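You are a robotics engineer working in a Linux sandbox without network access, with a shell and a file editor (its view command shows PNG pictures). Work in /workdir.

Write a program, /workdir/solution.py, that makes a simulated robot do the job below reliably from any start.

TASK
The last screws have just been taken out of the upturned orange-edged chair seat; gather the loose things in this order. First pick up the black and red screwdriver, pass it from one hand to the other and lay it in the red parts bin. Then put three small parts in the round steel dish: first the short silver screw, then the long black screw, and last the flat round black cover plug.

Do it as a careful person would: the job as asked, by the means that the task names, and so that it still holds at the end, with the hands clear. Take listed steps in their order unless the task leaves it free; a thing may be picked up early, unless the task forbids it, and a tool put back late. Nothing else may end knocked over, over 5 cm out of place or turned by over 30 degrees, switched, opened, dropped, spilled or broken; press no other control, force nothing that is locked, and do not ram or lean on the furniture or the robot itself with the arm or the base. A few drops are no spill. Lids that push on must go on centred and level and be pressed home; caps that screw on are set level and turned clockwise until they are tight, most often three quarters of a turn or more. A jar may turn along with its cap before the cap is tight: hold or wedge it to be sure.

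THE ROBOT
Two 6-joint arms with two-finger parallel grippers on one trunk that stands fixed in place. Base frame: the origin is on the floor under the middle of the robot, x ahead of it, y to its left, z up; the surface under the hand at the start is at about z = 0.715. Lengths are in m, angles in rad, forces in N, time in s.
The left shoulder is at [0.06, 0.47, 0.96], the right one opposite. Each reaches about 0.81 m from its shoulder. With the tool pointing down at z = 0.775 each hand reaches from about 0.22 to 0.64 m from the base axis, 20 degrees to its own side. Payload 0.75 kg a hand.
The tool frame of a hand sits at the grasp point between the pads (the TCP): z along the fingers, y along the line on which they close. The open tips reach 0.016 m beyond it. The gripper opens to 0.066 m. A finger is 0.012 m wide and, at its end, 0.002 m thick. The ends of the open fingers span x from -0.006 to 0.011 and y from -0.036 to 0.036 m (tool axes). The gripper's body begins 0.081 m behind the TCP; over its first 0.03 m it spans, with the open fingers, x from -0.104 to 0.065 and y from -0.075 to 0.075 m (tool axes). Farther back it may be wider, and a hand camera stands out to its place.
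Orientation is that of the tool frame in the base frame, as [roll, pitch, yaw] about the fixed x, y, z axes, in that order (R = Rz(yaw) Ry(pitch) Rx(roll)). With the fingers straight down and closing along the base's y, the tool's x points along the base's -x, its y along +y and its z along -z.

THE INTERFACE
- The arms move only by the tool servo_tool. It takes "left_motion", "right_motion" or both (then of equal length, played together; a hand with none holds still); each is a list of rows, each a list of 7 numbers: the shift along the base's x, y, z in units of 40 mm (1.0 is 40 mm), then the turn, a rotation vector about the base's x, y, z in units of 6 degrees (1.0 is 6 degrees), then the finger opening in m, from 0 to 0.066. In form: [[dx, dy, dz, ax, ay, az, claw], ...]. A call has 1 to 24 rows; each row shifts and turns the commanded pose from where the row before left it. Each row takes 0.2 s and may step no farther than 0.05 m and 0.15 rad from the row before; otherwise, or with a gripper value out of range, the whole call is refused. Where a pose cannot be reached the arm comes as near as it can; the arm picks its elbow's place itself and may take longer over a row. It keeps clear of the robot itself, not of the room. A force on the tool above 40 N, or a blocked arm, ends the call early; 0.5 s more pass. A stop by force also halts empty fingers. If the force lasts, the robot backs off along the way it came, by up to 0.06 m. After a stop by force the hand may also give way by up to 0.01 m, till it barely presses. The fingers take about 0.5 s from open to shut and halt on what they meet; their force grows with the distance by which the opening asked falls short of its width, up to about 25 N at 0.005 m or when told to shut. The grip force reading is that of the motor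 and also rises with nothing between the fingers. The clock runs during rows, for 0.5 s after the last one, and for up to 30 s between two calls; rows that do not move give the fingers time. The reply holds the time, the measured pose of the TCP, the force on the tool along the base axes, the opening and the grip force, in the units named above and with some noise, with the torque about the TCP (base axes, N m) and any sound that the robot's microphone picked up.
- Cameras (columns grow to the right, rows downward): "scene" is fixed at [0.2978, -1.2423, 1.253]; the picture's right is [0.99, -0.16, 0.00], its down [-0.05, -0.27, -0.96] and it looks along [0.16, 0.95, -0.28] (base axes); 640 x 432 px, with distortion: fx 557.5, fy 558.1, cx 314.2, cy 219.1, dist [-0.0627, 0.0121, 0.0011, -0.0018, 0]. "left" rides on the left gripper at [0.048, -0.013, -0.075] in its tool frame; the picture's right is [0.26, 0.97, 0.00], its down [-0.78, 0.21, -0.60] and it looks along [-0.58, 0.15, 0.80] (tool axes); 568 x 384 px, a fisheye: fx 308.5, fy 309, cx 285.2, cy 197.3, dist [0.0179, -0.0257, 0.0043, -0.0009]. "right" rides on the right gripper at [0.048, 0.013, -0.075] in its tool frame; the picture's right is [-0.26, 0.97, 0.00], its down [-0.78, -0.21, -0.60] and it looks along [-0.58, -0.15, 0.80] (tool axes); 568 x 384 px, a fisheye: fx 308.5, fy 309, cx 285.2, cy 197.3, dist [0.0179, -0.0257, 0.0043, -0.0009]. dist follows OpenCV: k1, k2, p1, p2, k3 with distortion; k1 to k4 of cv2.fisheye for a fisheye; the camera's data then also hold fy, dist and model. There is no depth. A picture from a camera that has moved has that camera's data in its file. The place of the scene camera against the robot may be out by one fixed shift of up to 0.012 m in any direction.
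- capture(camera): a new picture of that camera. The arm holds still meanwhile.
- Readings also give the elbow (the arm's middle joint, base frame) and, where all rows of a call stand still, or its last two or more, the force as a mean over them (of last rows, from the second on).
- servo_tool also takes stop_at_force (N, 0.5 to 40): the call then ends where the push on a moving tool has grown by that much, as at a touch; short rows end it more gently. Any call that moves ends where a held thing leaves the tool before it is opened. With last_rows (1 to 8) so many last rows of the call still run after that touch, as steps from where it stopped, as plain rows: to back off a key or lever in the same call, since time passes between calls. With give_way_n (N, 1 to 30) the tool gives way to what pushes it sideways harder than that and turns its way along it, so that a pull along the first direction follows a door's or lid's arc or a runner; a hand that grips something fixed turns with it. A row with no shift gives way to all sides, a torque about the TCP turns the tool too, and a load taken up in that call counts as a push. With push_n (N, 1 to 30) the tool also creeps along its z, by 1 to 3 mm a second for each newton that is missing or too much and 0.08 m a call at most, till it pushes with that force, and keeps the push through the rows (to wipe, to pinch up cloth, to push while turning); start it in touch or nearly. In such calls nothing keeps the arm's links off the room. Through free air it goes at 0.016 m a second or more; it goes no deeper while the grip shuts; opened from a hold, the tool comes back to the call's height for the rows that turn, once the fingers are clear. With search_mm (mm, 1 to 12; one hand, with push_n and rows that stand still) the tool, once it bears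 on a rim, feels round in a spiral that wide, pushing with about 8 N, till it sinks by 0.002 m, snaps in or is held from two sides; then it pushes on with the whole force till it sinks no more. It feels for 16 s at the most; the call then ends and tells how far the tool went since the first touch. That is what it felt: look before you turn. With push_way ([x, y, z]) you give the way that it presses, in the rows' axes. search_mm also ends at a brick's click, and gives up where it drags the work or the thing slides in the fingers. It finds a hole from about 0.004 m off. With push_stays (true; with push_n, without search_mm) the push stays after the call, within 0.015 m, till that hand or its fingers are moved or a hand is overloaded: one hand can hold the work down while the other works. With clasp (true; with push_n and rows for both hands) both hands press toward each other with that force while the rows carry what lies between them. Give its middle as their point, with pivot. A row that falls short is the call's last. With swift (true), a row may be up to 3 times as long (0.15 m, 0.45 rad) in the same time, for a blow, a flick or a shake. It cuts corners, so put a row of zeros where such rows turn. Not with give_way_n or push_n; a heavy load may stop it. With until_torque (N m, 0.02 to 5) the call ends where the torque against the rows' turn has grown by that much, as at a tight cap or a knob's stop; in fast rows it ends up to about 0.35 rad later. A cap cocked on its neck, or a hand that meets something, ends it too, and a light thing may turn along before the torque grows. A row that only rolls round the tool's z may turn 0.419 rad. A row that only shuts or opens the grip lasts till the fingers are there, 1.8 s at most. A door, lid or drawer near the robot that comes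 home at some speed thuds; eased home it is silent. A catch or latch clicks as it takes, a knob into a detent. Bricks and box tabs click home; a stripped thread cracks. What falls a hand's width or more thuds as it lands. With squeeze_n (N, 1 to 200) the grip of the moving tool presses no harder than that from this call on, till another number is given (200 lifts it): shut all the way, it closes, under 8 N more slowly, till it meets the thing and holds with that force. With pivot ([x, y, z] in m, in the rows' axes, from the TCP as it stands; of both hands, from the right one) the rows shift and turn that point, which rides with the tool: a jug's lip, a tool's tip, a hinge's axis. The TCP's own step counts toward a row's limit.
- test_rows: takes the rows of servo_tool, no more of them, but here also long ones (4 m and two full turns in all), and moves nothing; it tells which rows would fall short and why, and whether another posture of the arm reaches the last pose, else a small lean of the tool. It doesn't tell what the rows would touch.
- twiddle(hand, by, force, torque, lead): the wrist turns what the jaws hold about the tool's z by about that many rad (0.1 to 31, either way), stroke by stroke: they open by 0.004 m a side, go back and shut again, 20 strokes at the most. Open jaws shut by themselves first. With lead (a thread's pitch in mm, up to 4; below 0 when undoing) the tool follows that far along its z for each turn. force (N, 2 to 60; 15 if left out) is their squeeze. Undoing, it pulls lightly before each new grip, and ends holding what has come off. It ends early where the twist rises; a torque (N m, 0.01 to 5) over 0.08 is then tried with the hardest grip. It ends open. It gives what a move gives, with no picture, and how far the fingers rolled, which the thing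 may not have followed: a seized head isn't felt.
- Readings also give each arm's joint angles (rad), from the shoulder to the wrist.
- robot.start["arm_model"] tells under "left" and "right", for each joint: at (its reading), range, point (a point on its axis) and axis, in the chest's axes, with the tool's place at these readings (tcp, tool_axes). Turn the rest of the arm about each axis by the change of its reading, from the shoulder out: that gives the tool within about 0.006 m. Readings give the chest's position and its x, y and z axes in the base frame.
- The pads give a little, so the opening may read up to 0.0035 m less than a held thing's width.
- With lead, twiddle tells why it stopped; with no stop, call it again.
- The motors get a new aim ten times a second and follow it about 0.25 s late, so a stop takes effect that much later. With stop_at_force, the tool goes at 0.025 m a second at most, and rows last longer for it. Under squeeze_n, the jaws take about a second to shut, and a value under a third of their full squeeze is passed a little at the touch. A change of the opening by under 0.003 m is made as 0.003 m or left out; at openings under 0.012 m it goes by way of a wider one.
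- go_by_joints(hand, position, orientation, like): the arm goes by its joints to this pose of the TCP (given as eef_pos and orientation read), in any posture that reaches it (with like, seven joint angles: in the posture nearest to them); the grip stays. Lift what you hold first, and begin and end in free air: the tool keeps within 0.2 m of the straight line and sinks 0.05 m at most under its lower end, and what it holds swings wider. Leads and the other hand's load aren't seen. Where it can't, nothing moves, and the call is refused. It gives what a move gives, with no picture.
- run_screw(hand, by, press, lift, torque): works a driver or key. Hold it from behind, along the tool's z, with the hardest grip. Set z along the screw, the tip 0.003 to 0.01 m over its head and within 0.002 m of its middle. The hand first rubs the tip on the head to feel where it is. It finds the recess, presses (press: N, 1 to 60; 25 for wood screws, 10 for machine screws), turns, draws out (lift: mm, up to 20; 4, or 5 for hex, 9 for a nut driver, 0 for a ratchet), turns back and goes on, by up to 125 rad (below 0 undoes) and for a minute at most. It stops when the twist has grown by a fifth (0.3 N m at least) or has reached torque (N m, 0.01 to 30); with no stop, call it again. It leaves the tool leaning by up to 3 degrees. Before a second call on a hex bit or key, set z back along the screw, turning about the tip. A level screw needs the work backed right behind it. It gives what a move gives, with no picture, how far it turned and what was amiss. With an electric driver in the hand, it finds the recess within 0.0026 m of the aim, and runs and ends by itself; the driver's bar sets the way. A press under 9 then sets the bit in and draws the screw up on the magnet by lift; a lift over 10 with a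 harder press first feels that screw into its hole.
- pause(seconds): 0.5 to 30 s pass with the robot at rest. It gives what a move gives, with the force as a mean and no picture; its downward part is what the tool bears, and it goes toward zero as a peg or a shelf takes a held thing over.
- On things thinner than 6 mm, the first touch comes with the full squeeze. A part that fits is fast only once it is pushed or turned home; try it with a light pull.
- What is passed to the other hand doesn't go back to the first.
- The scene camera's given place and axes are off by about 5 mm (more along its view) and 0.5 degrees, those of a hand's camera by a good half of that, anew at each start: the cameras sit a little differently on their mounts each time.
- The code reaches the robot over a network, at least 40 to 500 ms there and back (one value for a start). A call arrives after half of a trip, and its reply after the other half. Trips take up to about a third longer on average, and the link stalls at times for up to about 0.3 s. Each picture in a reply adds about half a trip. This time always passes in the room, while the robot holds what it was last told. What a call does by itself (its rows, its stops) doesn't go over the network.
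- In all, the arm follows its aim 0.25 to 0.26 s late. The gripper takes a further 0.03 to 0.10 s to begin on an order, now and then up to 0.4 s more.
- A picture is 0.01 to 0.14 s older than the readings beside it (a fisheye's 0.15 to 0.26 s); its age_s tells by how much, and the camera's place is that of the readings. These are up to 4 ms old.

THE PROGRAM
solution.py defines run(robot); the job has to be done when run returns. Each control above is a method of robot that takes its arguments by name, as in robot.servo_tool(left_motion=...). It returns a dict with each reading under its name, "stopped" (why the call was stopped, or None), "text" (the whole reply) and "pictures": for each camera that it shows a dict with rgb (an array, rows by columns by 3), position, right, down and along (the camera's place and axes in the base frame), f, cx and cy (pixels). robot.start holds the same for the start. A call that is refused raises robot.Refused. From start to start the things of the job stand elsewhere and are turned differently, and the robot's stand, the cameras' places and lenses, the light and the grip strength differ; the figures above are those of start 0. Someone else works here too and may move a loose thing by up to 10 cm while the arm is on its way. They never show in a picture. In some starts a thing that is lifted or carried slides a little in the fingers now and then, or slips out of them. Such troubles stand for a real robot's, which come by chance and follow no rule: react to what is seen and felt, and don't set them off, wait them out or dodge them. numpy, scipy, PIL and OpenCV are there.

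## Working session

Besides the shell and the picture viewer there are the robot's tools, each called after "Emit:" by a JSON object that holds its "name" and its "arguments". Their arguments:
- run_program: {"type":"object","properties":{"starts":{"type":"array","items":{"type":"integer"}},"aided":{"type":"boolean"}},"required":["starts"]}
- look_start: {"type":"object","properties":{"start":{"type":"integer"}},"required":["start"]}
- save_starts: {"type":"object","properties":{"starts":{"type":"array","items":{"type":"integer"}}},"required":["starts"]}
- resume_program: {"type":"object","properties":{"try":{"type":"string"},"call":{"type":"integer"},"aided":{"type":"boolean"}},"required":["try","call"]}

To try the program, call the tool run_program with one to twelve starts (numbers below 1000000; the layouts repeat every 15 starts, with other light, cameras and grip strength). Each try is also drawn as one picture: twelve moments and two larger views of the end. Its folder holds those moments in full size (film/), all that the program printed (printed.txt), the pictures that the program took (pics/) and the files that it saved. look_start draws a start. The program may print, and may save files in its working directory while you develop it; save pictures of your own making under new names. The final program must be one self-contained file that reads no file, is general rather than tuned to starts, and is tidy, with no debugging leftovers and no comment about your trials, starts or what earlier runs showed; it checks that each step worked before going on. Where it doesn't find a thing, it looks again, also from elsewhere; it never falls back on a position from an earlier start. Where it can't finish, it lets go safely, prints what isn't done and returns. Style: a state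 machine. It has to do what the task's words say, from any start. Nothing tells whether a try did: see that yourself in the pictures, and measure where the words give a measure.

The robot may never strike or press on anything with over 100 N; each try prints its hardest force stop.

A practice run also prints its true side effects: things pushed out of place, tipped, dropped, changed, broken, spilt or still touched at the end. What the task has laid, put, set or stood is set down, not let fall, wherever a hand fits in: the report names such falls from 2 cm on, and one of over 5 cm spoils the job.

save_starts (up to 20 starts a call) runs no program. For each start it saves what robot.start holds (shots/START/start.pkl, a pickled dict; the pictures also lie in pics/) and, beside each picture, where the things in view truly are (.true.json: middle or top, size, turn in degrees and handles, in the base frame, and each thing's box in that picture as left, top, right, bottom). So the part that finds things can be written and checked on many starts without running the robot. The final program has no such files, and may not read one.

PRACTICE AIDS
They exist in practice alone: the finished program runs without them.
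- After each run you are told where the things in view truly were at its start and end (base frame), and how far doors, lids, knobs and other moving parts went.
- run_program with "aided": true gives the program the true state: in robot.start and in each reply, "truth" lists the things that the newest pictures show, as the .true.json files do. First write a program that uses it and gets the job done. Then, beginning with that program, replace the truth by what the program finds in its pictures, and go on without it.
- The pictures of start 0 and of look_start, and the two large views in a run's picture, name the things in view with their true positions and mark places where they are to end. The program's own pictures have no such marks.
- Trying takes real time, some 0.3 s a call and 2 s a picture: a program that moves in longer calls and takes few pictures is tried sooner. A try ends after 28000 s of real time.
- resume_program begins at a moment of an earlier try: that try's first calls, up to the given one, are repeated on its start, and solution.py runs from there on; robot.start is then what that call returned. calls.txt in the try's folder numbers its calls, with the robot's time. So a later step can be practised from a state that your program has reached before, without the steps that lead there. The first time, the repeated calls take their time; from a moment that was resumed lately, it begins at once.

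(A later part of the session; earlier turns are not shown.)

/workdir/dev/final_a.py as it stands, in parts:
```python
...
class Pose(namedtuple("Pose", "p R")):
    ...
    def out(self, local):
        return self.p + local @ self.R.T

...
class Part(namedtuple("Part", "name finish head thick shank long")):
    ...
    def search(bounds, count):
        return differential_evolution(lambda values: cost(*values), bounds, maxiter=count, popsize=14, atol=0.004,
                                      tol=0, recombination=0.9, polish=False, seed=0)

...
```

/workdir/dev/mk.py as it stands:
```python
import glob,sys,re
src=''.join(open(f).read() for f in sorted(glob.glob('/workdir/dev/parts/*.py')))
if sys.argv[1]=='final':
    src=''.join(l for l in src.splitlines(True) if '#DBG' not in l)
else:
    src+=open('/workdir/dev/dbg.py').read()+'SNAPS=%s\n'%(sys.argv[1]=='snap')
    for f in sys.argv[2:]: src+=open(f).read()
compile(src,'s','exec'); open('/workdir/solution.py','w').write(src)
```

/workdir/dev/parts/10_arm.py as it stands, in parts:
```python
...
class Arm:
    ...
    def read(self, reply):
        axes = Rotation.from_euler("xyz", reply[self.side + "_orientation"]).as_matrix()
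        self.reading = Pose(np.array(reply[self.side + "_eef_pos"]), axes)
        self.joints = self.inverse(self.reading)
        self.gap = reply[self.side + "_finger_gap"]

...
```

Emit:
{"name": "resume_program", "arguments": {"try": "041_start108", "call": 150}}

```text
start 108: the program ran to its end; ended at 441 s after 1 calls; force stops 1, the hardest at 40 N; side effects: none; picture: runs/045_start108/film.png
truly, at the start (base frame, m): cross-head screwdriver middle [0.616, 0.212, 0.808], turned -172.0 degrees; parts bin middle [0.679, -0.298, 0.777], turned 31.0 degrees; short screw middle [0.45, 0.144, 0.802], turned -90.0 degrees; parts dish middle [0.423, -0.173, 0.727], turned 117.0 degrees; long screw middle [0.469, 0.024, 0.8], turned -90.0 degrees; cover plug middle [0.338, -0.055, 0.719], turned -173.0 degrees; front left wheel pair middle [0.4, 0.918, 0.964], turned to 0.0 degrees (shut 0.0, open 360.0); castor middle [0.423, 0.934, 0.965], turned -70.0 degrees; washer middle [0.35, -0.306, 0.716], turned -90.0 degrees; front right castor hole middle [0.637, 0.903, 0.981], turned to 0.0 degrees (shut 0.0, open 360.0); castor middle [0.343, 1.025, 0.965], turned -120.0 degrees; front right wheel pair middle [0.316, 1.032, 0.964], turned to 0.0 degrees (shut 0.0, open 360.0)
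truly, at the end (base frame, m): cross-head screwdriver middle [0.704, -0.27, 0.809], turned 29.0 degrees; parts bin middle [0.679, -0.298, 0.778], turned 31.0 degrees; short screw middle [0.401, -0.173, 0.724], turned -21.0 degrees; parts dish middle [0.422, -0.174, 0.727], turned 117.0 degrees; long screw middle [0.442, -0.155, 0.724], turned -100.0 degrees; cover plug middle [0.338, -0.055, 0.719], turned -172.0 degrees; washer middle [0.35, -0.306, 0.716], turned -90.0 degrees; chair seat middle [0.634, 0.154, 0.763], turned -90.0 degrees
truly, parts that move: front left wheel pair turns from 0 (shut) to 360 (open) degrees: 0 at the start, 0 to 0 on the way, 0 at the end; front right castor hole turns from 0 (shut) to 360 (open) degrees: 0 at the start, 0 to 0 on the way, 0 at the end; front right wheel pair turns from 0 (shut) to 360 (open) degrees: 0 at the start, 0 to 0 on the way, 0 at the end
shut pos [0.341, -0.0532, 0.7362] F [0.4, -0.1, -1.8] gap 0.016 stopped in row 5 (right hand): the force on the tool passed its limit at 40 N (the readings are from after the stop); the commanded pose is now the measured one
```

Emit:
{"name": "resume_program", "arguments": {"try": "041_start111", "call": 111}}

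```text
start 111: the program ran to its end; ended at 330 s after 1 calls; force stops 0; side effects: short screw is still touched; picture: runs/046_start111/film.png
truly, at the start (base frame, m): cross-head screwdriver middle [0.716, 0.268, 0.808], turned -172.0 degrees; parts bin middle [0.713, -0.304, 0.777], turned -89.0 degrees; short screw middle [0.55, 0.2, 0.802], turned -90.0 degrees; parts dish middle [0.467, -0.162, 0.727], turned 168.0 degrees; long screw middle [0.569, 0.08, 0.8], turned -90.0 degrees; cover plug middle [0.313, -0.102, 0.719], turned 15.0 degrees; front left wheel pair middle [0.4, 0.918, 0.964], turned to 0.0 degrees (shut 0.0, open 360.0); castor middle [0.423, 0.934, 0.965], turned -70.0 degrees; washer middle [0.45, -0.25, 0.716], turned -90.0 degrees; castor middle [0.343, 1.025, 0.965], turned -120.0 degrees; front right wheel pair middle [0.316, 1.032, 0.964], turned to 0.0 degrees (shut 0.0, open 360.0); front right castor hole middle [0.637, 0.903, 0.981], turned to 0.0 degrees (shut 0.0, open 360.0)
truly, at the end (base frame, m): cross-head screwdriver middle [0.667, -0.274, 0.806], turned 95.0 degrees; parts bin middle [0.713, -0.304, 0.778], turned -89.0 degrees; short screw middle [0.285, 0.014, 0.724], turned -122.0 degrees; parts dish middle [0.467, -0.162, 0.727], turned 168.0 degrees; long screw middle [0.569, 0.08, 0.8], turned -90.0 degrees; cover plug middle [0.313, -0.102, 0.719], turned 15.0 degrees
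truly, parts that move: front left wheel pair turns from 0 (shut) to 360 (open) degrees: 0 at the start, 0 to 0 on the way, 0 at the end; front right wheel pair turns from 0 (shut) to 360 (open) degrees: 0 at the start, 0 to 0 on the way, 0 at the end; front right castor hole turns from 0 (shut) to 360 (open) degrees: 0 at the start, 0 to 0 on the way, 0 at the end
shut pos [0.2942, 0.0183, 0.746] F [0.3, -1.1, -2.8] gap 0.002 None
```

```bash
cd /workdir/dev && python mk.py final && md5sum ../solution.py
```

```text
6cf5ccef7b7fa623f7165d7e731e6d90  ../solution.py
```

```bash
cd /workdir/dev && cat > t60.py <<'E'
import glob,re,numpy as np,collections
rows=[]
for f in sorted(glob.glob('/workdir/runs/0[2-4]*/log.txt')):
    if int(f.split('/')[3][:3])<28: continue
    L=open(f).read().split('\n'); cur=None
    for i,l in enumerate(L):
        if 'STATE' in l:
            cur=[] if 'pick_part' in l else None
        elif cur is not None:
            m=re.search(r'approach (\S+) \[(.*)\]',l)
            if m and m[1] in('0.0','+'): cur.append([float(x) for x in m[2].split()])
            m=re.search(r'\] gap (\w+) (\S+)',l)
            if m and cur:
                nxt=[]
                for k in L[i+1:]:
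                    if 'STATE find_part' in k or 'STATE finish' in k: break
                    if 'TROUBLE' in k: nxt.append(k.split('TROUBLE')[1][:90])
                rows.append((f.split('/')[3],m[1],float(m[2]),np.array(cur),nxt)); cur=[]
print(len(rows))
C=collections.Counter()
for r in rows:
    a=r[3]; up=len(a)>1 and a[-2][2]<-0.5
    kind=('none' if len(a)==1 else ('up%d'%(len(a)-1) if up else 'other'))
    bad='empty' if r[2]<0.0015 else ('lost' if any('left the tool' in n or 'lost' in n for n in r[4]) else 'ok')
    C[kind,bad]+=1
    if bad!='ok': print(r[0],r[1],r[2],bad,a[:,2],a[-1])
for k in sorted(C): print(k,C[k])
z=np.array([r[3][0] for r in rows]); print(z.mean(0),z.std(0),np.percentile(z[:,2],[1,5,25,50,75,95,99]))
E
python t60.py
```

```text
230
029_start47 right 0.012 lost [-0.4] [-0.9 -0.5 -0.4]
029_start47 right 0.0128 lost [ 1.4 -0.8] [ 1.   0.6 -0.8]
029_start47 right 0.0146 lost [ 2.3 -1.8 -0.3] [ 0.6 -0.4 -0.3]
029_start47 right 0.0146 lost [ 1.3 -4.7 -2.4 -0.3] [-0.6  0.8 -0.3]
029_start47 right 0.0206 lost [ 4.7 -4.8 -4.6] [-0.4 -2.1 -4.6]
029_start47 right 0.0146 lost [-1.] [-0.   0.2 -1. ]
029_start48 left 0.0123 lost [-1.8 -1.7 -1.5 -1.9] [-1.9 -0.  -1.9]
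029_start48 right 0.012 lost [0.3] [ 0.4 -0.4  0.3]
029_start48 right 0.0126 lost [ 4.  -0.4] [ 0.1  0.5 -0.4]
029_start48 right 0.0207 lost [ 0.9 -0.8] [-0.3 -1.3 -0.8]
029_start48 right 0.0146 lost [-0.2] [ 0.9  1.7 -0.2]
029_start48 right 0.0207 lost [-0.8 -1.2] [-0.  -0.2 -1.2]
029_start48 right 0.0148 lost [ 1.8 -2.1 -1.9 -1.6] [ 0.3 -1.1 -1.6]
029_start54 right 0.0125 lost [-0.1] [-0.9  0.  -0.1]
030_start48 left 0.0123 lost [1.5 0.6] [ 0.2 -0.1  0.6]
030_start48 right 0.0123 lost [0.6] [-1.3 -1.1  0.6]
030_start52 left 0.0123 lost [-0.5] [-1.7  0.6 -0.5]
030_start52 right 0.0025 lost [-0.6] [ 0.8  1.4 -0.6]
030_start52 right 0.0123 lost [-0.2] [-1.6 -0.2 -0.2]
030_start52 right 0.0148 lost [-2.1 -2.2 -2.  -1.5] [-0.3 -0.8 -1.5]
030_start54 right 0.0122 lost [-1.2 -0.4] [-0.5  0.6 -0.4]
030_start54 right 0.0128 lost [-0.1] [-0.7 -0.5 -0.1]
030_start54 right 0.0148 lost [0.2] [-1.6 -1.   0.2]
030_start55 left 0.0125 lost [-0.2] [-0.3 -0.1 -0.2]
030_start55 right 0.0122 lost [2.5 0. ] [-0.4 -0.3  0. ]
030_start55 left 0.0125 lost [-1.5  0. ] [ 0.7 -1.5  0. ]
030_start55 right 0.0125 lost [-0.1] [-0.6 -0.6 -0.1]
030_start55 right 0.0 empty [-0.1] [ 0.8 -1.  -0.1]
030_start55 right 0.0205 lost [-0.7] [-1.6 -0.1 -0.7]
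030_start55 right 0.0148 lost [6. 1.] [-0.4  0.3  1. ]
030_start55 right 0.0205 lost [-0.9] [-1.3 -0.6 -0.9]
031_start66 right 0.0 empty [0.8] [-0.2  0.5  0.8]
039_start73 right 0.0 empty [0.5] [-1.1 -0.4  0.5]
039_start73 right 0.0 empty [0.9] [-0.9  0.7  0.9]
039_start85 right 0.0 empty [ 7.8 -4.2 -3.2  2.3] [1.2 2.8 2.3]
040_start87 right 0.0122 lost [-0.7] [-1.3  0.2 -0.7]
040_start88 right 0.0 empty [-2.5  2.7 -1.8 -2.6] [-0.  -1.8 -2.6]
040_start90 right 0.0122 lost [0.1] [-0.3  0.1  0.1]
042_start111 right 0.0 empty [-1.8 -1.5 -1. ] [ 0.3  0.2 -1. ]
('none', 'empty') 4
('none', 'lost') 17
('none', 'ok') 126
('other', 'lost') 6
('other', 'ok') 23
('up1', 'lost') 3
('up1', 'ok') 24
('up2', 'empty') 1
('up2', 'lost') 2
('up2', 'ok') 5
('up3', 'empty') 2
('up3', 'lost') 4
('up3', 'ok') 13
[-0.27043478  0.05043478 -0.03608696] [0.96517391 1.13343448 1.38957372] [-2.713 -2.    -0.775 -0.2    0.575  2.3    4.497]
```

```bash
cd /workdir && cat > solution.py <<'E'
import numpy as np
def run(robot):
    rng=np.random.default_rng(0); out={}
    for k in range(50):
        for step in (0.006,0.0035):
            g0=rng.uniform(0.034,0.04)
            r=robot.servo_tool(right_motion=[[0]*6+[0.02]]+[[0]*6+[g0]]*2)
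            g=r['right_finger_gap']
            r = robot.servo_tool(right_motion=[[0]*6+[float(v)] for v in list(np.linspace(g,0,int(g/step)+2)[1:])+[0]*1])
            out.setdefault(step,[]).append((bool(r['stopped']),r['right_finger_gap']))
    for s,v in out.items(): print(s,'stops',sum(a for a,b in v),'gaps',np.round([1000*b for a,b in v[::5]],1))
    print(r['right_eef_pos'])
E
```

```text
(no output)
```

Emit:
{"name": "resume_program", "arguments": {"try": "041_start108", "call": 150}}

```text
start 108: the program ran to its end; ended at 923 s after 200 calls; force stops 0; side effects: cover plug is still touched; picture: runs/047_start108/film.png
truly, at the start (base frame, m): cross-head screwdriver middle [0.616, 0.212, 0.808], turned -172.0 degrees; parts bin middle [0.679, -0.298, 0.777], turned 31.0 degrees; short screw middle [0.45, 0.144, 0.802], turned -90.0 degrees; parts dish middle [0.423, -0.173, 0.727], turned 117.0 degrees; long screw middle [0.469, 0.024, 0.8], turned -90.0 degrees; cover plug middle [0.338, -0.055, 0.719], turned -173.0 degrees; front left wheel pair middle [0.4, 0.918, 0.964], turned to 0.0 degrees (shut 0.0, open 360.0); castor middle [0.423, 0.934, 0.965], turned -70.0 degrees; washer middle [0.35, -0.306, 0.716], turned -90.0 degrees; front right castor hole middle [0.637, 0.903, 0.981], turned to 0.0 degrees (shut 0.0, open 360.0); castor middle [0.343, 1.025, 0.965], turned -120.0 degrees; front right wheel pair middle [0.316, 1.032, 0.964], turned to 0.0 degrees (shut 0.0, open 360.0)
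truly, at the end (base frame, m): cross-head screwdriver middle [0.704, -0.27, 0.809], turned 29.0 degrees; parts bin middle [0.679, -0.298, 0.778], turned 31.0 degrees; short screw middle [0.401, -0.173, 0.724], turned -21.0 degrees; parts dish middle [0.422, -0.174, 0.727], turned 117.0 degrees; long screw middle [0.442, -0.155, 0.724], turned -100.0 degrees; cover plug middle [0.34, -0.052, 0.72], turned -173.0 degrees; washer middle [0.35, -0.306, 0.716], turned -90.0 degrees; chair seat middle [0.634, 0.154, 0.763], turned -90.0 degrees
truly, parts that move: front left wheel pair turns from 0 (shut) to 360 (open) degrees: 0 at the start, 0 to 0 on the way, 0 at the end; front right castor hole turns from 0 (shut) to 360 (open) degrees: 0 at the start, 0 to 0 on the way, 0 at the end; front right wheel pair turns from 0 (shut) to 360 (open) degrees: 0 at the start, 0 to 0 on the way, 0 at the end
0.006 stops 0 gaps [14.4 14.6 14.7 14.7 14.6 14.6 14.7 14.6 14.7 14.6]
0.0035 stops 0 gaps [14.4 14.7 14.7 14.7 14.7 14.7 14.7 14.7 14.4 14.7]
[0.3411, -0.0525, 0.7389]
```

```bash
cd /workdir/dev && python mk.py final && md5sum ../solution.py
```

```text
6cf5ccef7b7fa623f7165d7e731e6d90  ../solution.py
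```

Emit:
{"name": "run_program", "arguments": {"starts": [113,114,115,116,117,118,119,120,121,122,123,124]}}

```text
start 113: the program ran to its end; ended at 442 s after 160 calls; force stops 0; side effects: none; picture: runs/048_start113/film.png
truly, at the start (base frame, m): cross-head screwdriver middle [0.616, 0.22, 0.808], turned -172.0 degrees; parts bin middle [0.73, -0.208, 0.777], turned -66.0 degrees; short screw middle [0.45, 0.152, 0.802], turned -90.0 degrees; parts dish middle [0.432, -0.198, 0.727], turned -21.0 degrees; long screw middle [0.469, 0.032, 0.8], turned -90.0 degrees; cover plug middle [0.322, -0.221, 0.719], turned 174.0 degrees; front left wheel pair middle [0.4, 0.918, 0.964], turned to 0.0 degrees (shut 0.0, open 360.0); castor middle [0.423, 0.934, 0.965], turned -70.0 degrees; front right castor hole middle [0.637, 0.903, 0.981], turned to 0.0 degrees (shut 0.0, open 360.0); castor middle [0.343, 1.025, 0.965], turned -120.0 degrees; front right wheel pair middle [0.316, 1.032, 0.964], turned to 0.0 degrees (shut 0.0, open 360.0); washer middle [0.35, -0.298, 0.716], turned -90.0 degrees
truly, at the end (base frame, m): cross-head screwdriver middle [0.688, -0.258, 0.805], turned -58.0 degrees; parts bin middle [0.73, -0.208, 0.778], turned -66.0 degrees; short screw middle [0.451, -0.198, 0.727], turned -131.0 degrees; parts dish middle [0.432, -0.198, 0.727], turned -21.0 degrees; long screw middle [0.428, -0.211, 0.724], turned -98.0 degrees; cover plug middle [0.421, -0.182, 0.723], turned 169.0 degrees; washer middle [0.35, -0.298, 0.716], turned -90.0 degrees; seat plate middle [0.645, -0.635, 0.746], turned -90.0 degrees
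truly, parts that move: front left wheel pair turns from 0 (shut) to 360 (open) degrees: 0 at the start, 0 to 0 on the way, 0 at the end; front right castor hole turns from 0 (shut) to 360 (open) degrees: 0 at the start, 0 to 0 on the way, 0 at the end; front right wheel pair turns from 0 (shut) to 360 (open) degrees: 0 at the start, 0 to 0 on the way, 0 at the end; front left armrest hole slides from 0 (shut) to 0 (open) mm: -0 at the start, -0.2 to -0 on the way, -0.2 at the end; front right plate hole slides from 0 (shut) to 0 (open) mm: -0 at the start, -0.2 to -0 on the way, -0.2 at the end; front right armrest hole slides from 0 (shut) to 0 (open) mm: -0 at the start, -0.2 to -0 on the way, -0.2 at the end; back right armrest hole slides from 0 (shut) to 0 (open) mm: -0 at the start, -0.2 to -0 on the way, -0.2 at the end; front left plate hole slides from 0 (shut) to 0 (open) mm: -0 at the start, -0.2 to -0 on the way, -0.2 at the end
All put away.

start 114: the program ran to its end; ended at 436 s after 137 calls; force stops 0; side effects: none; picture: runs/048_start114/film.png
truly, at the start (base frame, m): cross-head screwdriver middle [0.616, 0.071, 0.808], turned -172.0 degrees; parts bin middle [0.603, -0.369, 0.777], turned 163.0 degrees; short screw middle [0.45, 0.003, 0.802], turned -90.0 degrees; parts dish middle [0.4, -0.338, 0.727], turned -59.0 degrees; long screw middle [0.469, -0.117, 0.8], turned -90.0 degrees; cover plug middle [0.284, -0.248, 0.719], turned 72.0 degrees; front left armrest hole middle [0.408, 0.119, 0.787], slid to -0.0 (shut 0.0, open 0.0)
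truly, at the end (base frame, m): cross-head screwdriver middle [0.625, -0.367, 0.76], turned 82.0 degrees; parts bin middle [0.603, -0.37, 0.778], turned 163.0 degrees; short screw middle [0.382, -0.372, 0.724], turned -65.0 degrees; parts dish middle [0.399, -0.335, 0.727], turned -59.0 degrees; long screw middle [0.419, -0.349, 0.724], turned -80.0 degrees; cover plug middle [0.394, -0.316, 0.723], turned 53.0 degrees; washer middle [0.35, -0.447, 0.716], turned -90.0 degrees; back left armrest hole middle [0.572, 0.175, 0.787], slid to -0.0002 (shut 0.0, open 0.0); seat plate middle [0.645, -0.635, 0.746], turned -90.0 degrees
truly, parts that move: front left armrest hole slides from 0 (shut) to 0 (open) mm: -0 at the start, -0.1 to -0 on the way, -0.1 at the end; front left plate hole slides from 0 (shut) to 0 (open) mm: -0 at the start, -0.2 to -0 on the way, -0.2 at the end; front right plate hole slides from 0 (shut) to 0 (open) mm: -0 at the start, -0.2 to -0 on the way, -0.2 at the end; front right armrest hole slides from 0 (shut) to 0 (open) mm: -0 at the start, -0.2 to -0 on the way, -0.2 at the end; tilt tension knob turns from 0 (shut) to 720 (open) degrees: 0 at the start, 0 to 0 on the way, 0 at the end; back left armrest hole slides from 0 (shut) to 0 (open) mm: -0 at the start, -0.2 to -0 on the way, -0.2 at the end; swivel seat turns from 0 (shut) to 360 (open) degrees: 0 at the start, 0 to 0 on the way, 0 at the end; back right armrest hole slides from 0 (shut) to 0 (open) mm: -0.2 at the start, -0.2 to -0.2 on the way, -0.2 at the end
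All put away.

start 115: the program ran to its end; ended at 482 s after 180 calls; force stops 0; side effects: none; picture: runs/048_start115/film.png
truly, at the start (base frame, m): cross-head screwdriver middle [0.566, 0.304, 0.808], turned -172.0 degrees; parts bin middle [0.677, -0.263, 0.777], turned 30.0 degrees; short screw middle [0.4, 0.236, 0.802], turned -90.0 degrees; parts dish middle [0.378, -0.121, 0.727], turned -84.0 degrees; long screw middle [0.419, 0.116, 0.8], turned -90.0 degrees; cover plug middle [0.222, -0.02, 0.719], turned -83.0 degrees; front left wheel pair middle [0.35, 0.918, 0.964], turned to 0.0 degrees (shut 0.0, open 360.0); castor middle [0.373, 0.934, 0.965], turned -70.0 degrees; front right castor hole middle [0.587, 0.903, 0.981], turned to 0.0 degrees (shut 0.0, open 360.0); castor middle [0.293, 1.025, 0.965], turned -120.0 degrees; front right wheel pair middle [0.266, 1.032, 0.964], turned to 0.0 degrees (shut 0.0, open 360.0); washer middle [0.3, -0.214, 0.716], turned -90.0 degrees; front left armrest hole middle [0.358, 0.352, 0.787], slid to -0.0 (shut 0.0, open 0.0)
truly, at the end (base frame, m): cross-head screwdriver middle [0.693, -0.218, 0.809], turned 28.0 degrees; parts bin middle [0.677, -0.263, 0.778], turned 30.0 degrees; short screw middle [0.361, -0.111, 0.727], turned -125.0 degrees; parts dish middle [0.378, -0.121, 0.727], turned -84.0 degrees; long screw middle [0.396, -0.122, 0.724], turned 137.0 degrees; cover plug middle [0.372, -0.143, 0.723], turned -50.0 degrees; washer middle [0.3, -0.214, 0.716], turned -90.0 degrees; seat plate middle [0.595, -0.635, 0.746], turned -90.0 degrees; chair seat middle [0.584, 0.246, 0.763], turned -90.0 degrees; tilt tension knob middle [0.647, -0.635, 0.764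], turned to 0.0 degrees (shut 0.0, open 720.0)
truly, parts that move: front left wheel pair turns from 0 (shut) to 360 (open) degrees: 0 at the start, 0 to 0 on the way, 0 at the end; front right castor hole turns from 0 (shut) to 360 (open) degrees: 0 at the start, 0 to 0 on the way, 0 at the end; front right wheel pair turns from 0 (shut) to 360 (open) degrees: 0 at the start, 0 to 0 on the way, 0 at the end; front left armrest hole slides from 0 (shut) to 0 (open) mm: -0 at the start, -0 to -0 on the way, -0 at the end; tilt tension knob turns from 0 (shut) to 720 (open) degrees: 0 at the start, 0 to 0 on the way, 0 at the end; front right armrest hole slides from 0 (shut) to 0 (open) mm: -0 at the start, -0 to -0 on the way, -0 at the end; front left plate hole slides from 0 (shut) to 0 (open) mm: -0 at the start, -0 to -0 on the way, -0 at the end; front right plate hole slides from 0 (shut) to 0 (open) mm: -0 at the start, -0 to -0 on the way, -0 at the end
All put away.

start 116: the program ran to its end; ended at 410 s after 147 calls; force stops 0; side effects: none; picture: runs/048_start116/film.png
truly, at the start (base frame, m): cross-head screwdriver middle [0.573, 0.268, 0.808], turned -172.0 degrees; parts bin middle [0.556, -0.228, 0.777], turned -173.0 degrees; short screw middle [0.407, 0.2, 0.802], turned -90.0 degrees; parts dish middle [0.366, -0.168, 0.727], turned -83.0 degrees; long screw middle [0.426, 0.08, 0.8], turned -90.0 degrees; cover plug middle [0.259, -0.151, 0.719], turned 38.0 degrees; front right armrest hole middle [0.365, 0.104, 0.787], slid to -0.0 (shut 0.0, open 0.0); washer middle [0.307, -0.25, 0.716], turned -90.0 degrees; chair seat middle [0.591, 0.21, 0.763], turned -90.0 degrees
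truly, at the end (base frame, m): cross-head screwdriver middle [0.556, -0.211, 0.761], turned 101.0 degrees; parts bin middle [0.556, -0.228, 0.778], turned -173.0 degrees; short screw middle [0.4, -0.158, 0.724], turned -20.0 degrees; parts dish middle [0.366, -0.167, 0.727], turned -82.0 degrees; long screw middle [0.361, -0.187, 0.724], turned -119.0 degrees; cover plug middle [0.357, -0.149, 0.723], turned 41.0 degrees; washer middle [0.307, -0.25, 0.716], turned -90.0 degrees; seat plate middle [0.645, -0.635, 0.746], turned -90.0 degrees; chair seat middle [0.591, 0.21, 0.763], turned -90.0 degrees
truly, parts that move: front right armrest hole slides from 0 (shut) to 0 (open) mm: -0 at the start, -0 to -0 on the way, -0 at the end; front left plate hole slides from 0 (shut) to 0 (open) mm: -0 at the start, -0 to -0 on the way, -0 at the end; front right plate hole slides from 0 (shut) to 0 (open) mm: -0 at the start, -0 to -0 on the way, -0 at the end; front left armrest hole slides from 0 (shut) to 0 (open) mm: -0 at the start, -0 to -0 on the way, -0 at the end; back right armrest hole slides from 0 (shut) to 0 (open) mm: -0 at the start, -0 to -0 on the way, -0 at the end; back left armrest hole slides from 0 (shut) to 0 (open) mm: -0 at the start, -0 to -0 on the way, -0 at the end; tilt tension knob turns from 0 (shut) to 720 (open) degrees: 0 at the start, 0 to 0 on the way, 0 at the end; back right plate hole slides from 0 (shut) to 0 (open) mm: -0 at the start, -0 to -0 on the way, -0 at the end
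All put away.

start 117: the program ran to its end; ended at 461 s after 167 calls; force stops 0; side effects: none; picture: runs/048_start117/film.png
truly, at the start (base frame, m): cross-head screwdriver middle [0.534, 0.268, 0.808], turned -172.0 degrees; parts bin middle [0.602, -0.271, 0.777], turned -171.0 degrees; short screw middle [0.368, 0.2, 0.802], turned -90.0 degrees; parts dish middle [0.39, -0.213, 0.727], turned -55.0 degrees; long screw middle [0.387, 0.08, 0.8], turned -90.0 degrees; cover plug middle [0.229, 0.05, 0.719], turned 177.0 degrees; front left wheel pair middle [0.35, 0.918, 0.964], turned to 0.0 degrees (shut 0.0, open 360.0); castor middle [0.373, 0.933, 0.965], turned -70.0 degrees; front right castor hole middle [0.587, 0.903, 0.981], turned to 0.0 degrees (shut 0.0, open 360.0); washer middle [0.268, -0.25, 0.716], turned -90.0 degrees; castor middle [0.293, 1.025, 0.965], turned -120.0 degrees; front right wheel pair middle [0.266, 1.032, 0.964], turned to 0.0 degrees (shut 0.0, open 360.0); front left armrest hole middle [0.326, 0.316, 0.787], slid to -0.0 (shut 0.0, open 0.0)
truly, at the end (base frame, m): cross-head screwdriver middle [0.627, -0.3, 0.791], turned -82.0 degrees; parts bin middle [0.604, -0.27, 0.778], turned -171.0 degrees; short screw middle [0.41, -0.184, 0.724], turned 148.0 degrees; parts dish middle [0.39, -0.213, 0.727], turned -55.0 degrees; long screw middle [0.388, -0.233, 0.724], turned -98.0 degrees; cover plug middle [0.383, -0.194, 0.723], turned 118.0 degrees; washer middle [0.268, -0.25, 0.716], turned -90.0 degrees; seat plate middle [0.595, -0.635, 0.746], turned -90.0 degrees; tilt tension knob middle [0.647, -0.635, 0.764], turned to 0.0 degrees (shut 0.0, open 720.0); chair seat middle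 [0.552, 0.21, 0.763], turned -90.0 degrees
truly, parts that move: front left wheel pair turns from 0 (shut) to 360 (open) degrees: 0 at the start, 0 to 0 on the way, 0 at the end; front right castor hole turns from 0 (shut) to 360 (open) degrees: 0 at the start, 0 to 0 on the way, 0 at the end; front right wheel pair turns from 0 (shut) to 360 (open) degrees: 0 at the start, 0 to 0 on the way, 0 at the end; front left armrest hole slides from 0 (shut) to 0 (open) mm: -0 at the start, -0.1 to -0 on the way, -0.1 at the end; tilt tension knob turns from 0 (shut) to 720 (open) degrees: 0 at the start, 0 to 0 on the way, 0 at the end; front right armrest hole slides from 0 (shut) to 0 (open) mm: -0 at the start, -0.1 to -0 on the way, -0.1 at the end; front left plate hole slides from 0 (shut) to 0 (open) mm: -0 at the start, -0.1 to -0 on the way, -0.1 at the end; front right plate hole slides from 0 (shut) to 0 (open) mm: -0 at the start, -0 to -0 on the way, -0 at the end
All put away.

start 118: the program ran to its end; ended at 538 s after 164 calls; force stops 0; side effects: none; picture: runs/048_start118/film.png
truly, at the start (base frame, m): cross-head screwdriver middle [0.557, 0.268, 0.808], turned -172.0 degrees; parts bin middle [0.639, -0.237, 0.777], turned 139.0 degrees; short screw middle [0.391, 0.2, 0.802], turned -90.0 degrees; parts dish middle [0.32, -0.159, 0.727], turned 67.0 degrees; long screw middle [0.41, 0.08, 0.8], turned -90.0 degrees; cover plug middle [0.268, 0.033, 0.719], turned -166.0 degrees; front left wheel pair middle [0.4, 0.918, 0.964], turned to 0.0 degrees (shut 0.0, open 360.0); castor middle [0.423, 0.934, 0.965], turned -70.0 degrees; castor middle [0.343, 1.025, 0.965], turned -120.0 degrees; front right wheel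 pair middle [0.316, 1.032, 0.964], turned to 0.0 degrees (shut 0.0, open 360.0); washer middle [0.291, -0.25, 0.716], turned -90.0 degrees; front right castor hole middle [0.637, 0.903, 0.981], turned to 0.0 degrees (shut 0.0, open 360.0)
truly, at the end (base frame, m): cross-head screwdriver middle [0.624, -0.235, 0.789], turned -126.0 degrees; parts bin middle [0.625, -0.204, 0.778], turned 145.0 degrees; short screw middle [0.336, -0.152, 0.724], turned -22.0 degrees; parts dish middle [0.32, -0.16, 0.727], turned 67.0 degrees; long screw middle [0.315, -0.167, 0.724], turned -29.0 degrees; cover plug middle [0.31, -0.137, 0.723], turned 173.0 degrees; washer middle [0.291, -0.25, 0.716], turned -90.0 degrees; chair seat middle [0.575, 0.21, 0.763], turned -90.0 degrees; seat plate middle [0.645, -0.635, 0.746], turned -90.0 degrees
truly, parts that move: front left wheel pair turns from 0 (shut) to 360 (open) degrees: 0 at the start, 0 to 0 on the way, 0 at the end; front right wheel pair turns from 0 (shut) to 360 (open) degrees: 0 at the start, 0 to 0 on the way, 0 at the end; front right castor hole turns from 0 (shut) to 360 (open) degrees: 0 at the start, 0 to 0 on the way, 0 at the end; front left plate hole slides from 0 (shut) to 0 (open) mm: -0 at the start, -0.1 to -0 on the way, -0.1 at the end; front right plate hole slides from 0 (shut) to 0 (open) mm: -0 at the start, -0.1 to -0 on the way, -0.1 at the end; front left armrest hole slides from 0 (shut) to 0 (open) mm: -0 at the start, -0.1 to -0 on the way, -0.1 at the end; back right armrest hole slides from 0 (shut) to 0 (open) mm: -0 at the start, -0.1 to -0 on the way, -0.1 at the end; front right armrest hole slides from 0 (shut) to 0 (open) mm: -0 at the start, -0.1 to -0 on the way, -0.1 at the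 end
lay_driver: the right hand stays 33 mm off its aim
All put away.

start 119: the program ran to its end; ended at 393 s after 145 calls; force stops 0; side effects: none; picture: runs/048_start119/film.png
truly, at the start (base frame, m): cross-head screwdriver middle [0.616, 0.143, 0.808], turned -172.0 degrees; parts bin middle [0.606, -0.389, 0.777], turned 57.0 degrees; short screw middle [0.45, 0.075, 0.802], turned -90.0 degrees; parts dish middle [0.383, -0.253, 0.727], turned -93.0 degrees; long screw middle [0.469, -0.045, 0.8], turned -90.0 degrees; cover plug middle [0.299, -0.134, 0.719], turned -163.0 degrees; chair seat middle [0.634, 0.085, 0.763], turned -90.0 degrees; washer middle [0.35, -0.375, 0.716], turned -90.0 degrees
truly, at the end (base frame, m): cross-head screwdriver middle [0.632, -0.394, 0.762], turned -40.0 degrees; parts bin middle [0.606, -0.389, 0.778], turned 57.0 degrees; short screw middle [0.384, -0.273, 0.727], turned -149.0 degrees; parts dish middle [0.383, -0.253, 0.727], turned -93.0 degrees; long screw middle [0.388, -0.227, 0.724], turned -58.0 degrees; cover plug middle [0.408, -0.253, 0.723], turned 171.0 degrees; washer middle [0.35, -0.375, 0.716], turned -90.0 degrees; back left armrest hole middle [0.572, 0.247, 0.787], slid to -0.0002 (shut 0.0, open 0.0)
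truly, parts that move: front left plate hole slides from 0 (shut) to 0 (open) mm: -0 at the start, -0.2 to -0 on the way, -0.2 at the end; front left armrest hole slides from 0 (shut) to 0 (open) mm: -0 at the start, -0 to -0 on the way, -0 at the end; front right plate hole slides from 0 (shut) to 0 (open) mm: -0 at the start, -0.2 to -0 on the way, -0.2 at the end; back right armrest hole slides from 0 (shut) to 0 (open) mm: -0 at the start, -0.2 to -0 on the way, -0.2 at the end; front right armrest hole slides from 0 (shut) to 0 (open) mm: -0 at the start, -0.2 to -0 on the way, -0.2 at the end; back left armrest hole slides from 0 (shut) to 0 (open) mm: -0 at the start, -0.2 to -0 on the way, -0.2 at the end; front left wheel pair turns from 0 (shut) to 360 (open) degrees: 0 at the start, 0 to 0 on the way, 0 at the end; swivel seat turns from 0 (shut) to 360 (open) degrees: 0 at the start, 0 to 0 on the way, 0 at the end
All put away.

start 120: the program ran to its end; ended at 418 s after 160 calls; force stops 0; side effects: none; picture: runs/048_start120/film.png
truly, at the start (base frame, m): cross-head screwdriver middle [0.61, 0.218, 0.808], turned -172.0 degrees; parts bin middle [0.678, -0.238, 0.777], turned -153.0 degrees; short screw middle [0.444, 0.15, 0.802], turned -90.0 degrees; parts dish middle [0.358, -0.21, 0.727], turned 178.0 degrees; long screw middle [0.463, 0.03, 0.8], turned -90.0 degrees; cover plug middle [0.323, -0.032, 0.719], turned -94.0 degrees; front left wheel pair middle [0.45, 0.868, 0.964], turned to 0.0 degrees (shut 0.0, open 360.0); castor middle [0.473, 0.883, 0.965], turned -70.0 degrees; front right wheel pair middle [0.366, 0.982, 0.964], turned to 0.0 degrees (shut 0.0, open 360.0); castor middle [0.393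, 0.975, 0.965], turned -120.0 degrees; front right castor hole middle [0.687, 0.853, 0.981], turned to 0.0 degrees (shut 0.0, open 360.0); washer middle [0.344, -0.3, 0.716], turned -90.0 degrees
truly, at the end (base frame, m): cross-head screwdriver middle [0.688, -0.194, 0.806], turned 26.0 degrees; parts bin middle [0.677, -0.239, 0.778], turned -153.0 degrees; short screw middle [0.374, -0.223, 0.727], turned -118.0 degrees; parts dish middle [0.358, -0.21, 0.727], turned 178.0 degrees; long screw middle [0.347, -0.205, 0.724], turned -97.0 degrees; cover plug middle [0.377, -0.197, 0.723], turned -109.0 degrees; washer middle [0.344, -0.3, 0.716], turned -90.0 degrees; front left wheel pair middle [0.45, 0.868, 0.964], turned to 0.0 degrees (shut 0.0, open 360.0); castor middle [0.473, 0.883, 0.965], turned -70.0 degrees
truly, parts that move: front left wheel pair turns from 0 (shut) to 360 (open) degrees: 0 at the start, 0 to 0 on the way, 0 at the end; front right wheel pair turns from 0 (shut) to 360 (open) degrees: 0 at the start, 0 to 0 on the way, 0 at the end; front right castor hole turns from 0 (shut) to 360 (open) degrees: 0 at the start, 0 to 0 on the way, 0 at the end; front left armrest hole slides from 0 (shut) to 0 (open) mm: -0 at the start, -0.1 to -0 on the way, -0.1 at the end; front right plate hole slides from 0 (shut) to 0 (open) mm: -0 at the start, -0.1 to -0 on the way, -0.1 at the end; front right armrest hole slides from 0 (shut) to 0 (open) mm: -0 at the start, -0.1 to -0 on the way, -0.1 at the end; back right armrest hole slides from 0 (shut) to 0 (open) mm: -0 at the start, -0.1 to -0 on the way, -0.1 at the end; front left plate hole slides from 0 (shut) to 0 (open) mm: -0 at the start, -0.1 to -0 on the way, -0.1 at the end
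pick_part: the right fingers shut to 0 mm, which is no proper hold
All put away.

start 121: the program ran to its end; ended at 417 s after 156 calls; force stops 0; side effects: none; picture: runs/048_start121/film.png
truly, at the start (base frame, m): cross-head screwdriver middle [0.616, 0.259, 0.808], turned -172.0 degrees; parts bin middle [0.767, -0.244, 0.777], turned 22.0 degrees; short screw middle [0.45, 0.191, 0.802], turned -90.0 degrees; parts dish middle [0.299, -0.155, 0.727], turned 31.0 degrees; long screw middle [0.469, 0.071, 0.8], turned -90.0 degrees; cover plug middle [0.25, 0.011, 0.719], turned 92.0 degrees; front left wheel pair middle [0.4, 1.018, 0.964], turned to 0.0 degrees (shut 0.0, open 360.0); castor middle [0.423, 1.033, 0.965], turned -70.0 degrees; washer middle [0.35, -0.259, 0.716], turned -90.0 degrees; front right castor hole middle [0.637, 1.003, 0.981], turned to 0.0 degrees (shut 0.0, open 360.0); castor middle [0.343, 1.125, 0.965], turned -120.0 degrees; front right wheel pair middle [0.316, 1.132, 0.964], turned to 0.0 degrees (shut 0.0, open 360.0)
truly, at the end (base frame, m): cross-head screwdriver middle [0.799, -0.208, 0.813], turned 27.0 degrees; parts bin middle [0.767, -0.244, 0.778], turned 22.0 degrees; short screw middle [0.279, -0.154, 0.727], turned -106.0 degrees; parts dish middle [0.298, -0.156, 0.727], turned 30.0 degrees; long screw middle [0.324, -0.155, 0.724], turned -25.0 degrees; cover plug middle [0.303, -0.133, 0.723], turned 133.0 degrees; washer middle [0.35, -0.259, 0.716], turned -90.0 degrees; seat plate middle [0.645, -0.535, 0.746], turned -90.0 degrees; tilt tension knob middle [0.697, -0.535, 0.764], turned to 0.0 degrees (shut 0.0, open 720.0); height lever middle [0.6, -0.716, 0.746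], turned to -0.0 degrees (shut 0.0, open 6.0)
truly, parts that move: front left wheel pair turns from 0 (shut) to 360 (open) degrees: 0 at the start, 0 to 0 on the way, 0 at the end; front right castor hole turns from 0 (shut) to 360 (open) degrees: 0 at the start, 0 to 0 on the way, 0 at the end; front right wheel pair turns from 0 (shut) to 360 (open) degrees: 0 at the start, 0 to 0 on the way, 0 at the end; tilt tension knob turns from 0 (shut) to 720 (open) degrees: 0 at the start, 0 to 0 on the way, 0 at the end; front right plate hole slides from 0 (shut) to 0 (open) mm: -0 at the start, -0 to -0 on the way, -0 at the end; front left armrest hole slides from 0 (shut) to 0 (open) mm: -0 at the start, -0.1 to -0 on the way, -0.1 at the end; front right armrest hole slides from 0 (shut) to 0 (open) mm: -0 at the start, -0.1 to -0 on the way, -0.1 at the end; front left plate hole slides from 0 (shut) to 0 (open) mm: -0 at the start, -0.1 to -0 on the way, -0.1 at the end
All put away.

start 122: the program ran to its end; ended at 371 s after 128 calls; force stops 0; side effects: none; picture: runs/048_start122/film.png
truly, at the start (base frame, m): cross-head screwdriver middle [0.566, 0.181, 0.808], turned -172.0 degrees; parts bin middle [0.643, -0.264, 0.777], turned -68.0 degrees; short screw middle [0.4, 0.113, 0.802], turned -90.0 degrees; parts dish middle [0.343, -0.197, 0.727], turned 89.0 degrees; long screw middle [0.419, -0.007, 0.8], turned -90.0 degrees; cover plug middle [0.264, -0.029, 0.719], turned -162.0 degrees; front left wheel pair middle [0.35, 0.868, 0.964], turned to 0.0 degrees (shut 0.0, open 360.0); castor middle [0.373, 0.884, 0.965], turned -70.0 degrees; front right castor hole middle [0.587, 0.853, 0.981], turned to 0.0 degrees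 (shut 0.0, open 360.0); castor middle [0.293, 0.975, 0.965], turned -120.0 degrees; front right wheel pair middle [0.266, 0.982, 0.964], turned to 0.0 degrees (shut 0.0, open 360.0); washer middle [0.3, -0.337, 0.716], turned -90.0 degrees; front castor hole middle [0.4, 1.11, 0.981], turned to 0.0 degrees (shut 0.0, open 360.0)
truly, at the end (base frame, m): cross-head screwdriver middle [0.619, -0.261, 0.761], turned -166.0 degrees; parts bin middle [0.643, -0.264, 0.778], turned -68.0 degrees; short screw middle [0.364, -0.208, 0.724], turned -171.0 degrees; parts dish middle [0.343, -0.196, 0.727], turned 90.0 degrees; long screw middle [0.334, -0.188, 0.724], turned -53.0 degrees; cover plug middle [0.331, -0.22, 0.723], turned -149.0 degrees; washer middle [0.3, -0.337, 0.716], turned -90.0 degrees; back left armrest hole middle [0.522, 0.285, 0.787], slid to -0.0001 (shut 0.0, open 0.0); front left wheel pair middle [0.35, 0.868, 0.964], turned to 0.0 degrees (shut 0.0, open 360.0); castor middle [0.373, 0.884, 0.965], turned -70.0 degrees; seat plate middle [0.595, -0.685, 0.746], turned -90.0 degrees; tilt tension knob middle [0.647, -0.685, 0.764], turned to 0.0 degrees (shut 0.0, open 720.0)
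truly, parts that move: front left wheel pair turns from 0 (shut) to 360 (open) degrees: 0 at the start, 0 to 0 on the way, 0 at the end; front right castor hole turns from 0 (shut) to 360 (open) degrees: 0 at the start, 0 to 0 on the way, 0 at the end; front right wheel pair turns from 0 (shut) to 360 (open) degrees: 0 at the start, 0 to 0 on the way, 0 at the end; front castor hole turns from 0 (shut) to 360 (open) degrees: 0 at the start, 0 to 0 on the way, 0 at the end; front left plate hole slides from 0 (shut) to 0 (open) mm: -0 at the start, -0.1 to -0 on the way, -0.1 at the end; front left armrest hole slides from 0 (shut) to 0 (open) mm: -0 at the start, -0 to -0 on the way, -0 at the end; front right plate hole slides from 0 (shut) to 0 (open) mm: -0 at the start, -0.1 to -0 on the way, -0.1 at the end; back right armrest hole slides from 0 (shut) to 0 (open) mm: -0 at the start, -0.1 to -0 on the way, -0.1 at the end
All put away.

start 123: the program ran to its end; ended at 472 s after 165 calls; force stops 0; side effects: none; picture: runs/048_start123/film.png
truly, at the start (base frame, m): cross-head screwdriver middle [0.616, 0.212, 0.808], turned -172.0 degrees; parts bin middle [0.679, -0.298, 0.777], turned 31.0 degrees; short screw middle [0.45, 0.144, 0.802], turned -90.0 degrees; parts dish middle [0.423, -0.173, 0.727], turned 117.0 degrees; long screw middle [0.469, 0.024, 0.8], turned -90.0 degrees; cover plug middle [0.338, -0.055, 0.719], turned -173.0 degrees; front left wheel pair middle [0.4, 0.918, 0.964], turned to 0.0 degrees (shut 0.0, open 360.0); castor middle [0.423, 0.934, 0.965], turned -70.0 degrees; washer middle [0.35, -0.306, 0.716], turned -90.0 degrees; front right castor hole middle [0.637, 0.903, 0.981], turned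 to 0.0 degrees (shut 0.0, open 360.0); castor middle [0.343, 1.025, 0.965], turned -120.0 degrees; front right wheel pair middle [0.316, 1.032, 0.964], turned to 0.0 degrees (shut 0.0, open 360.0)
truly, at the end (base frame, m): cross-head screwdriver middle [0.707, -0.28, 0.808], turned 28.0 degrees; parts bin middle [0.679, -0.298, 0.778], turned 31.0 degrees; short screw middle [0.443, -0.172, 0.727], turned -133.0 degrees; parts dish middle [0.422, -0.172, 0.727], turned 117.0 degrees; long screw middle [0.412, -0.182, 0.724], turned -101.0 degrees; cover plug middle [0.414, -0.152, 0.723], turned 174.0 degrees; washer middle [0.35, -0.306, 0.716], turned -90.0 degrees; seat plate middle [0.645, -0.635, 0.746], turned -90.0 degrees
truly, parts that move: front left wheel pair turns from 0 (shut) to 360 (open) degrees: 0 at the start, 0 to 0 on the way, 0 at the end; front right castor hole turns from 0 (shut) to 360 (open) degrees: 0 at the start, 0 to 0 on the way, 0 at the end; front right wheel pair turns from 0 (shut) to 360 (open) degrees: 0 at the start, 0 to 0 on the way, 0 at the end; front left armrest hole slides from 0 (shut) to 0 (open) mm: -0 at the start, -0.2 to -0 on the way, -0.2 at the end; front right plate hole slides from 0 (shut) to 0 (open) mm: -0 at the start, -0.2 to -0 on the way, -0.2 at the end; front right armrest hole slides from 0 (shut) to 0 (open) mm: -0 at the start, -0.2 to -0 on the way, -0.2 at the end; back right armrest hole slides from 0 (shut) to 0 (open) mm: -0 at the start, -0.2 to -0 on the way, -0.2 at the end; front left plate hole slides from 0 (shut) to 0 (open) mm: -0 at the start, -0.2 to -0 on the way, -0.2 at the end
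All put away.

start 124: the program ran to its end; ended at 375 s after 130 calls; force stops 0; side effects: none; picture: runs/048_start124/film.png
truly, at the start (base frame, m): cross-head screwdriver middle [0.566, 0.166, 0.808], turned -172.0 degrees; parts bin middle [0.682, -0.322, 0.777], turned -171.0 degrees; short screw middle [0.4, 0.098, 0.802], turned -90.0 degrees; parts dish middle [0.381, -0.247, 0.727], turned -60.0 degrees; long screw middle [0.419, -0.022, 0.8], turned -90.0 degrees; cover plug middle [0.256, -0.055, 0.719], turned -134.0 degrees; front left wheel pair middle [0.35, 0.868, 0.964], turned to 0.0 degrees (shut 0.0, open 360.0); castor middle [0.373, 0.883, 0.965], turned -70.0 degrees; front right castor hole middle [0.587, 0.853, 0.981], turned to 0.0 degrees (shut 0.0, open 360.0); castor middle [0.293, 0.975, 0.965], turned -120.0 degrees; front right wheel pair middle [0.266, 0.982, 0.964], turned to 0.0 degrees (shut 0.0, open 360.0); washer middle [0.3, -0.352, 0.716], turned -90.0 degrees
truly, at the end (base frame, m): cross-head screwdriver middle [0.72, -0.335, 0.809], turned 10.0 degrees; parts bin middle [0.682, -0.322, 0.778], turned -171.0 degrees; short screw middle [0.395, -0.231, 0.727], turned -134.0 degrees; parts dish middle [0.382, -0.247, 0.727], turned -60.0 degrees; long screw middle [0.382, -0.271, 0.724], turned 126.0 degrees; cover plug middle [0.365, -0.237, 0.723], turned -143.0 degrees; washer middle [0.3, -0.352, 0.716], turned -90.0 degrees; back left armrest hole middle [0.522, 0.27, 0.787], slid to -0.0001 (shut 0.0, open 0.0); front left wheel pair middle [0.35, 0.868, 0.964], turned to 0.0 degrees (shut 0.0, open 360.0); castor middle [0.373, 0.883, 0.965], turned -70.0 degrees; seat plate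 middle [0.595, -0.685, 0.746], turned -90.0 degrees; tilt tension knob middle [0.647, -0.685, 0.764], turned to 0.0 degrees (shut 0.0, open 720.0)
truly, parts that move: front left wheel pair turns from 0 (shut) to 360 (open) degrees: 0 at the start, 0 to 0 on the way, 0 at the end; front right castor hole turns from 0 (shut) to 360 (open) degrees: 0 at the start, 0 to 0 on the way, 0 at the end; front right wheel pair turns from 0 (shut) to 360 (open) degrees: 0 at the start, 0 to 0 on the way, 0 at the end; front left armrest hole slides from 0 (shut) to 0 (open) mm: -0 at the start, -0 to -0 on the way, -0 at the end; front left plate hole slides from 0 (shut) to 0 (open) mm: -0 at the start, -0.1 to -0 on the way, -0.1 at the end; front right plate hole slides from 0 (shut) to 0 (open) mm: -0 at the start, -0.1 to -0 on the way, -0.1 at the end; back right armrest hole slides from 0 (shut) to 0 (open) mm: -0 at the start, -0.1 to -0 on the way, -0.1 at the end; back left armrest hole slides from 0 (shut) to 0 (open) mm: -0 at the start, -0.1 to -0 on the way, -0.1 at the end
All put away.
```

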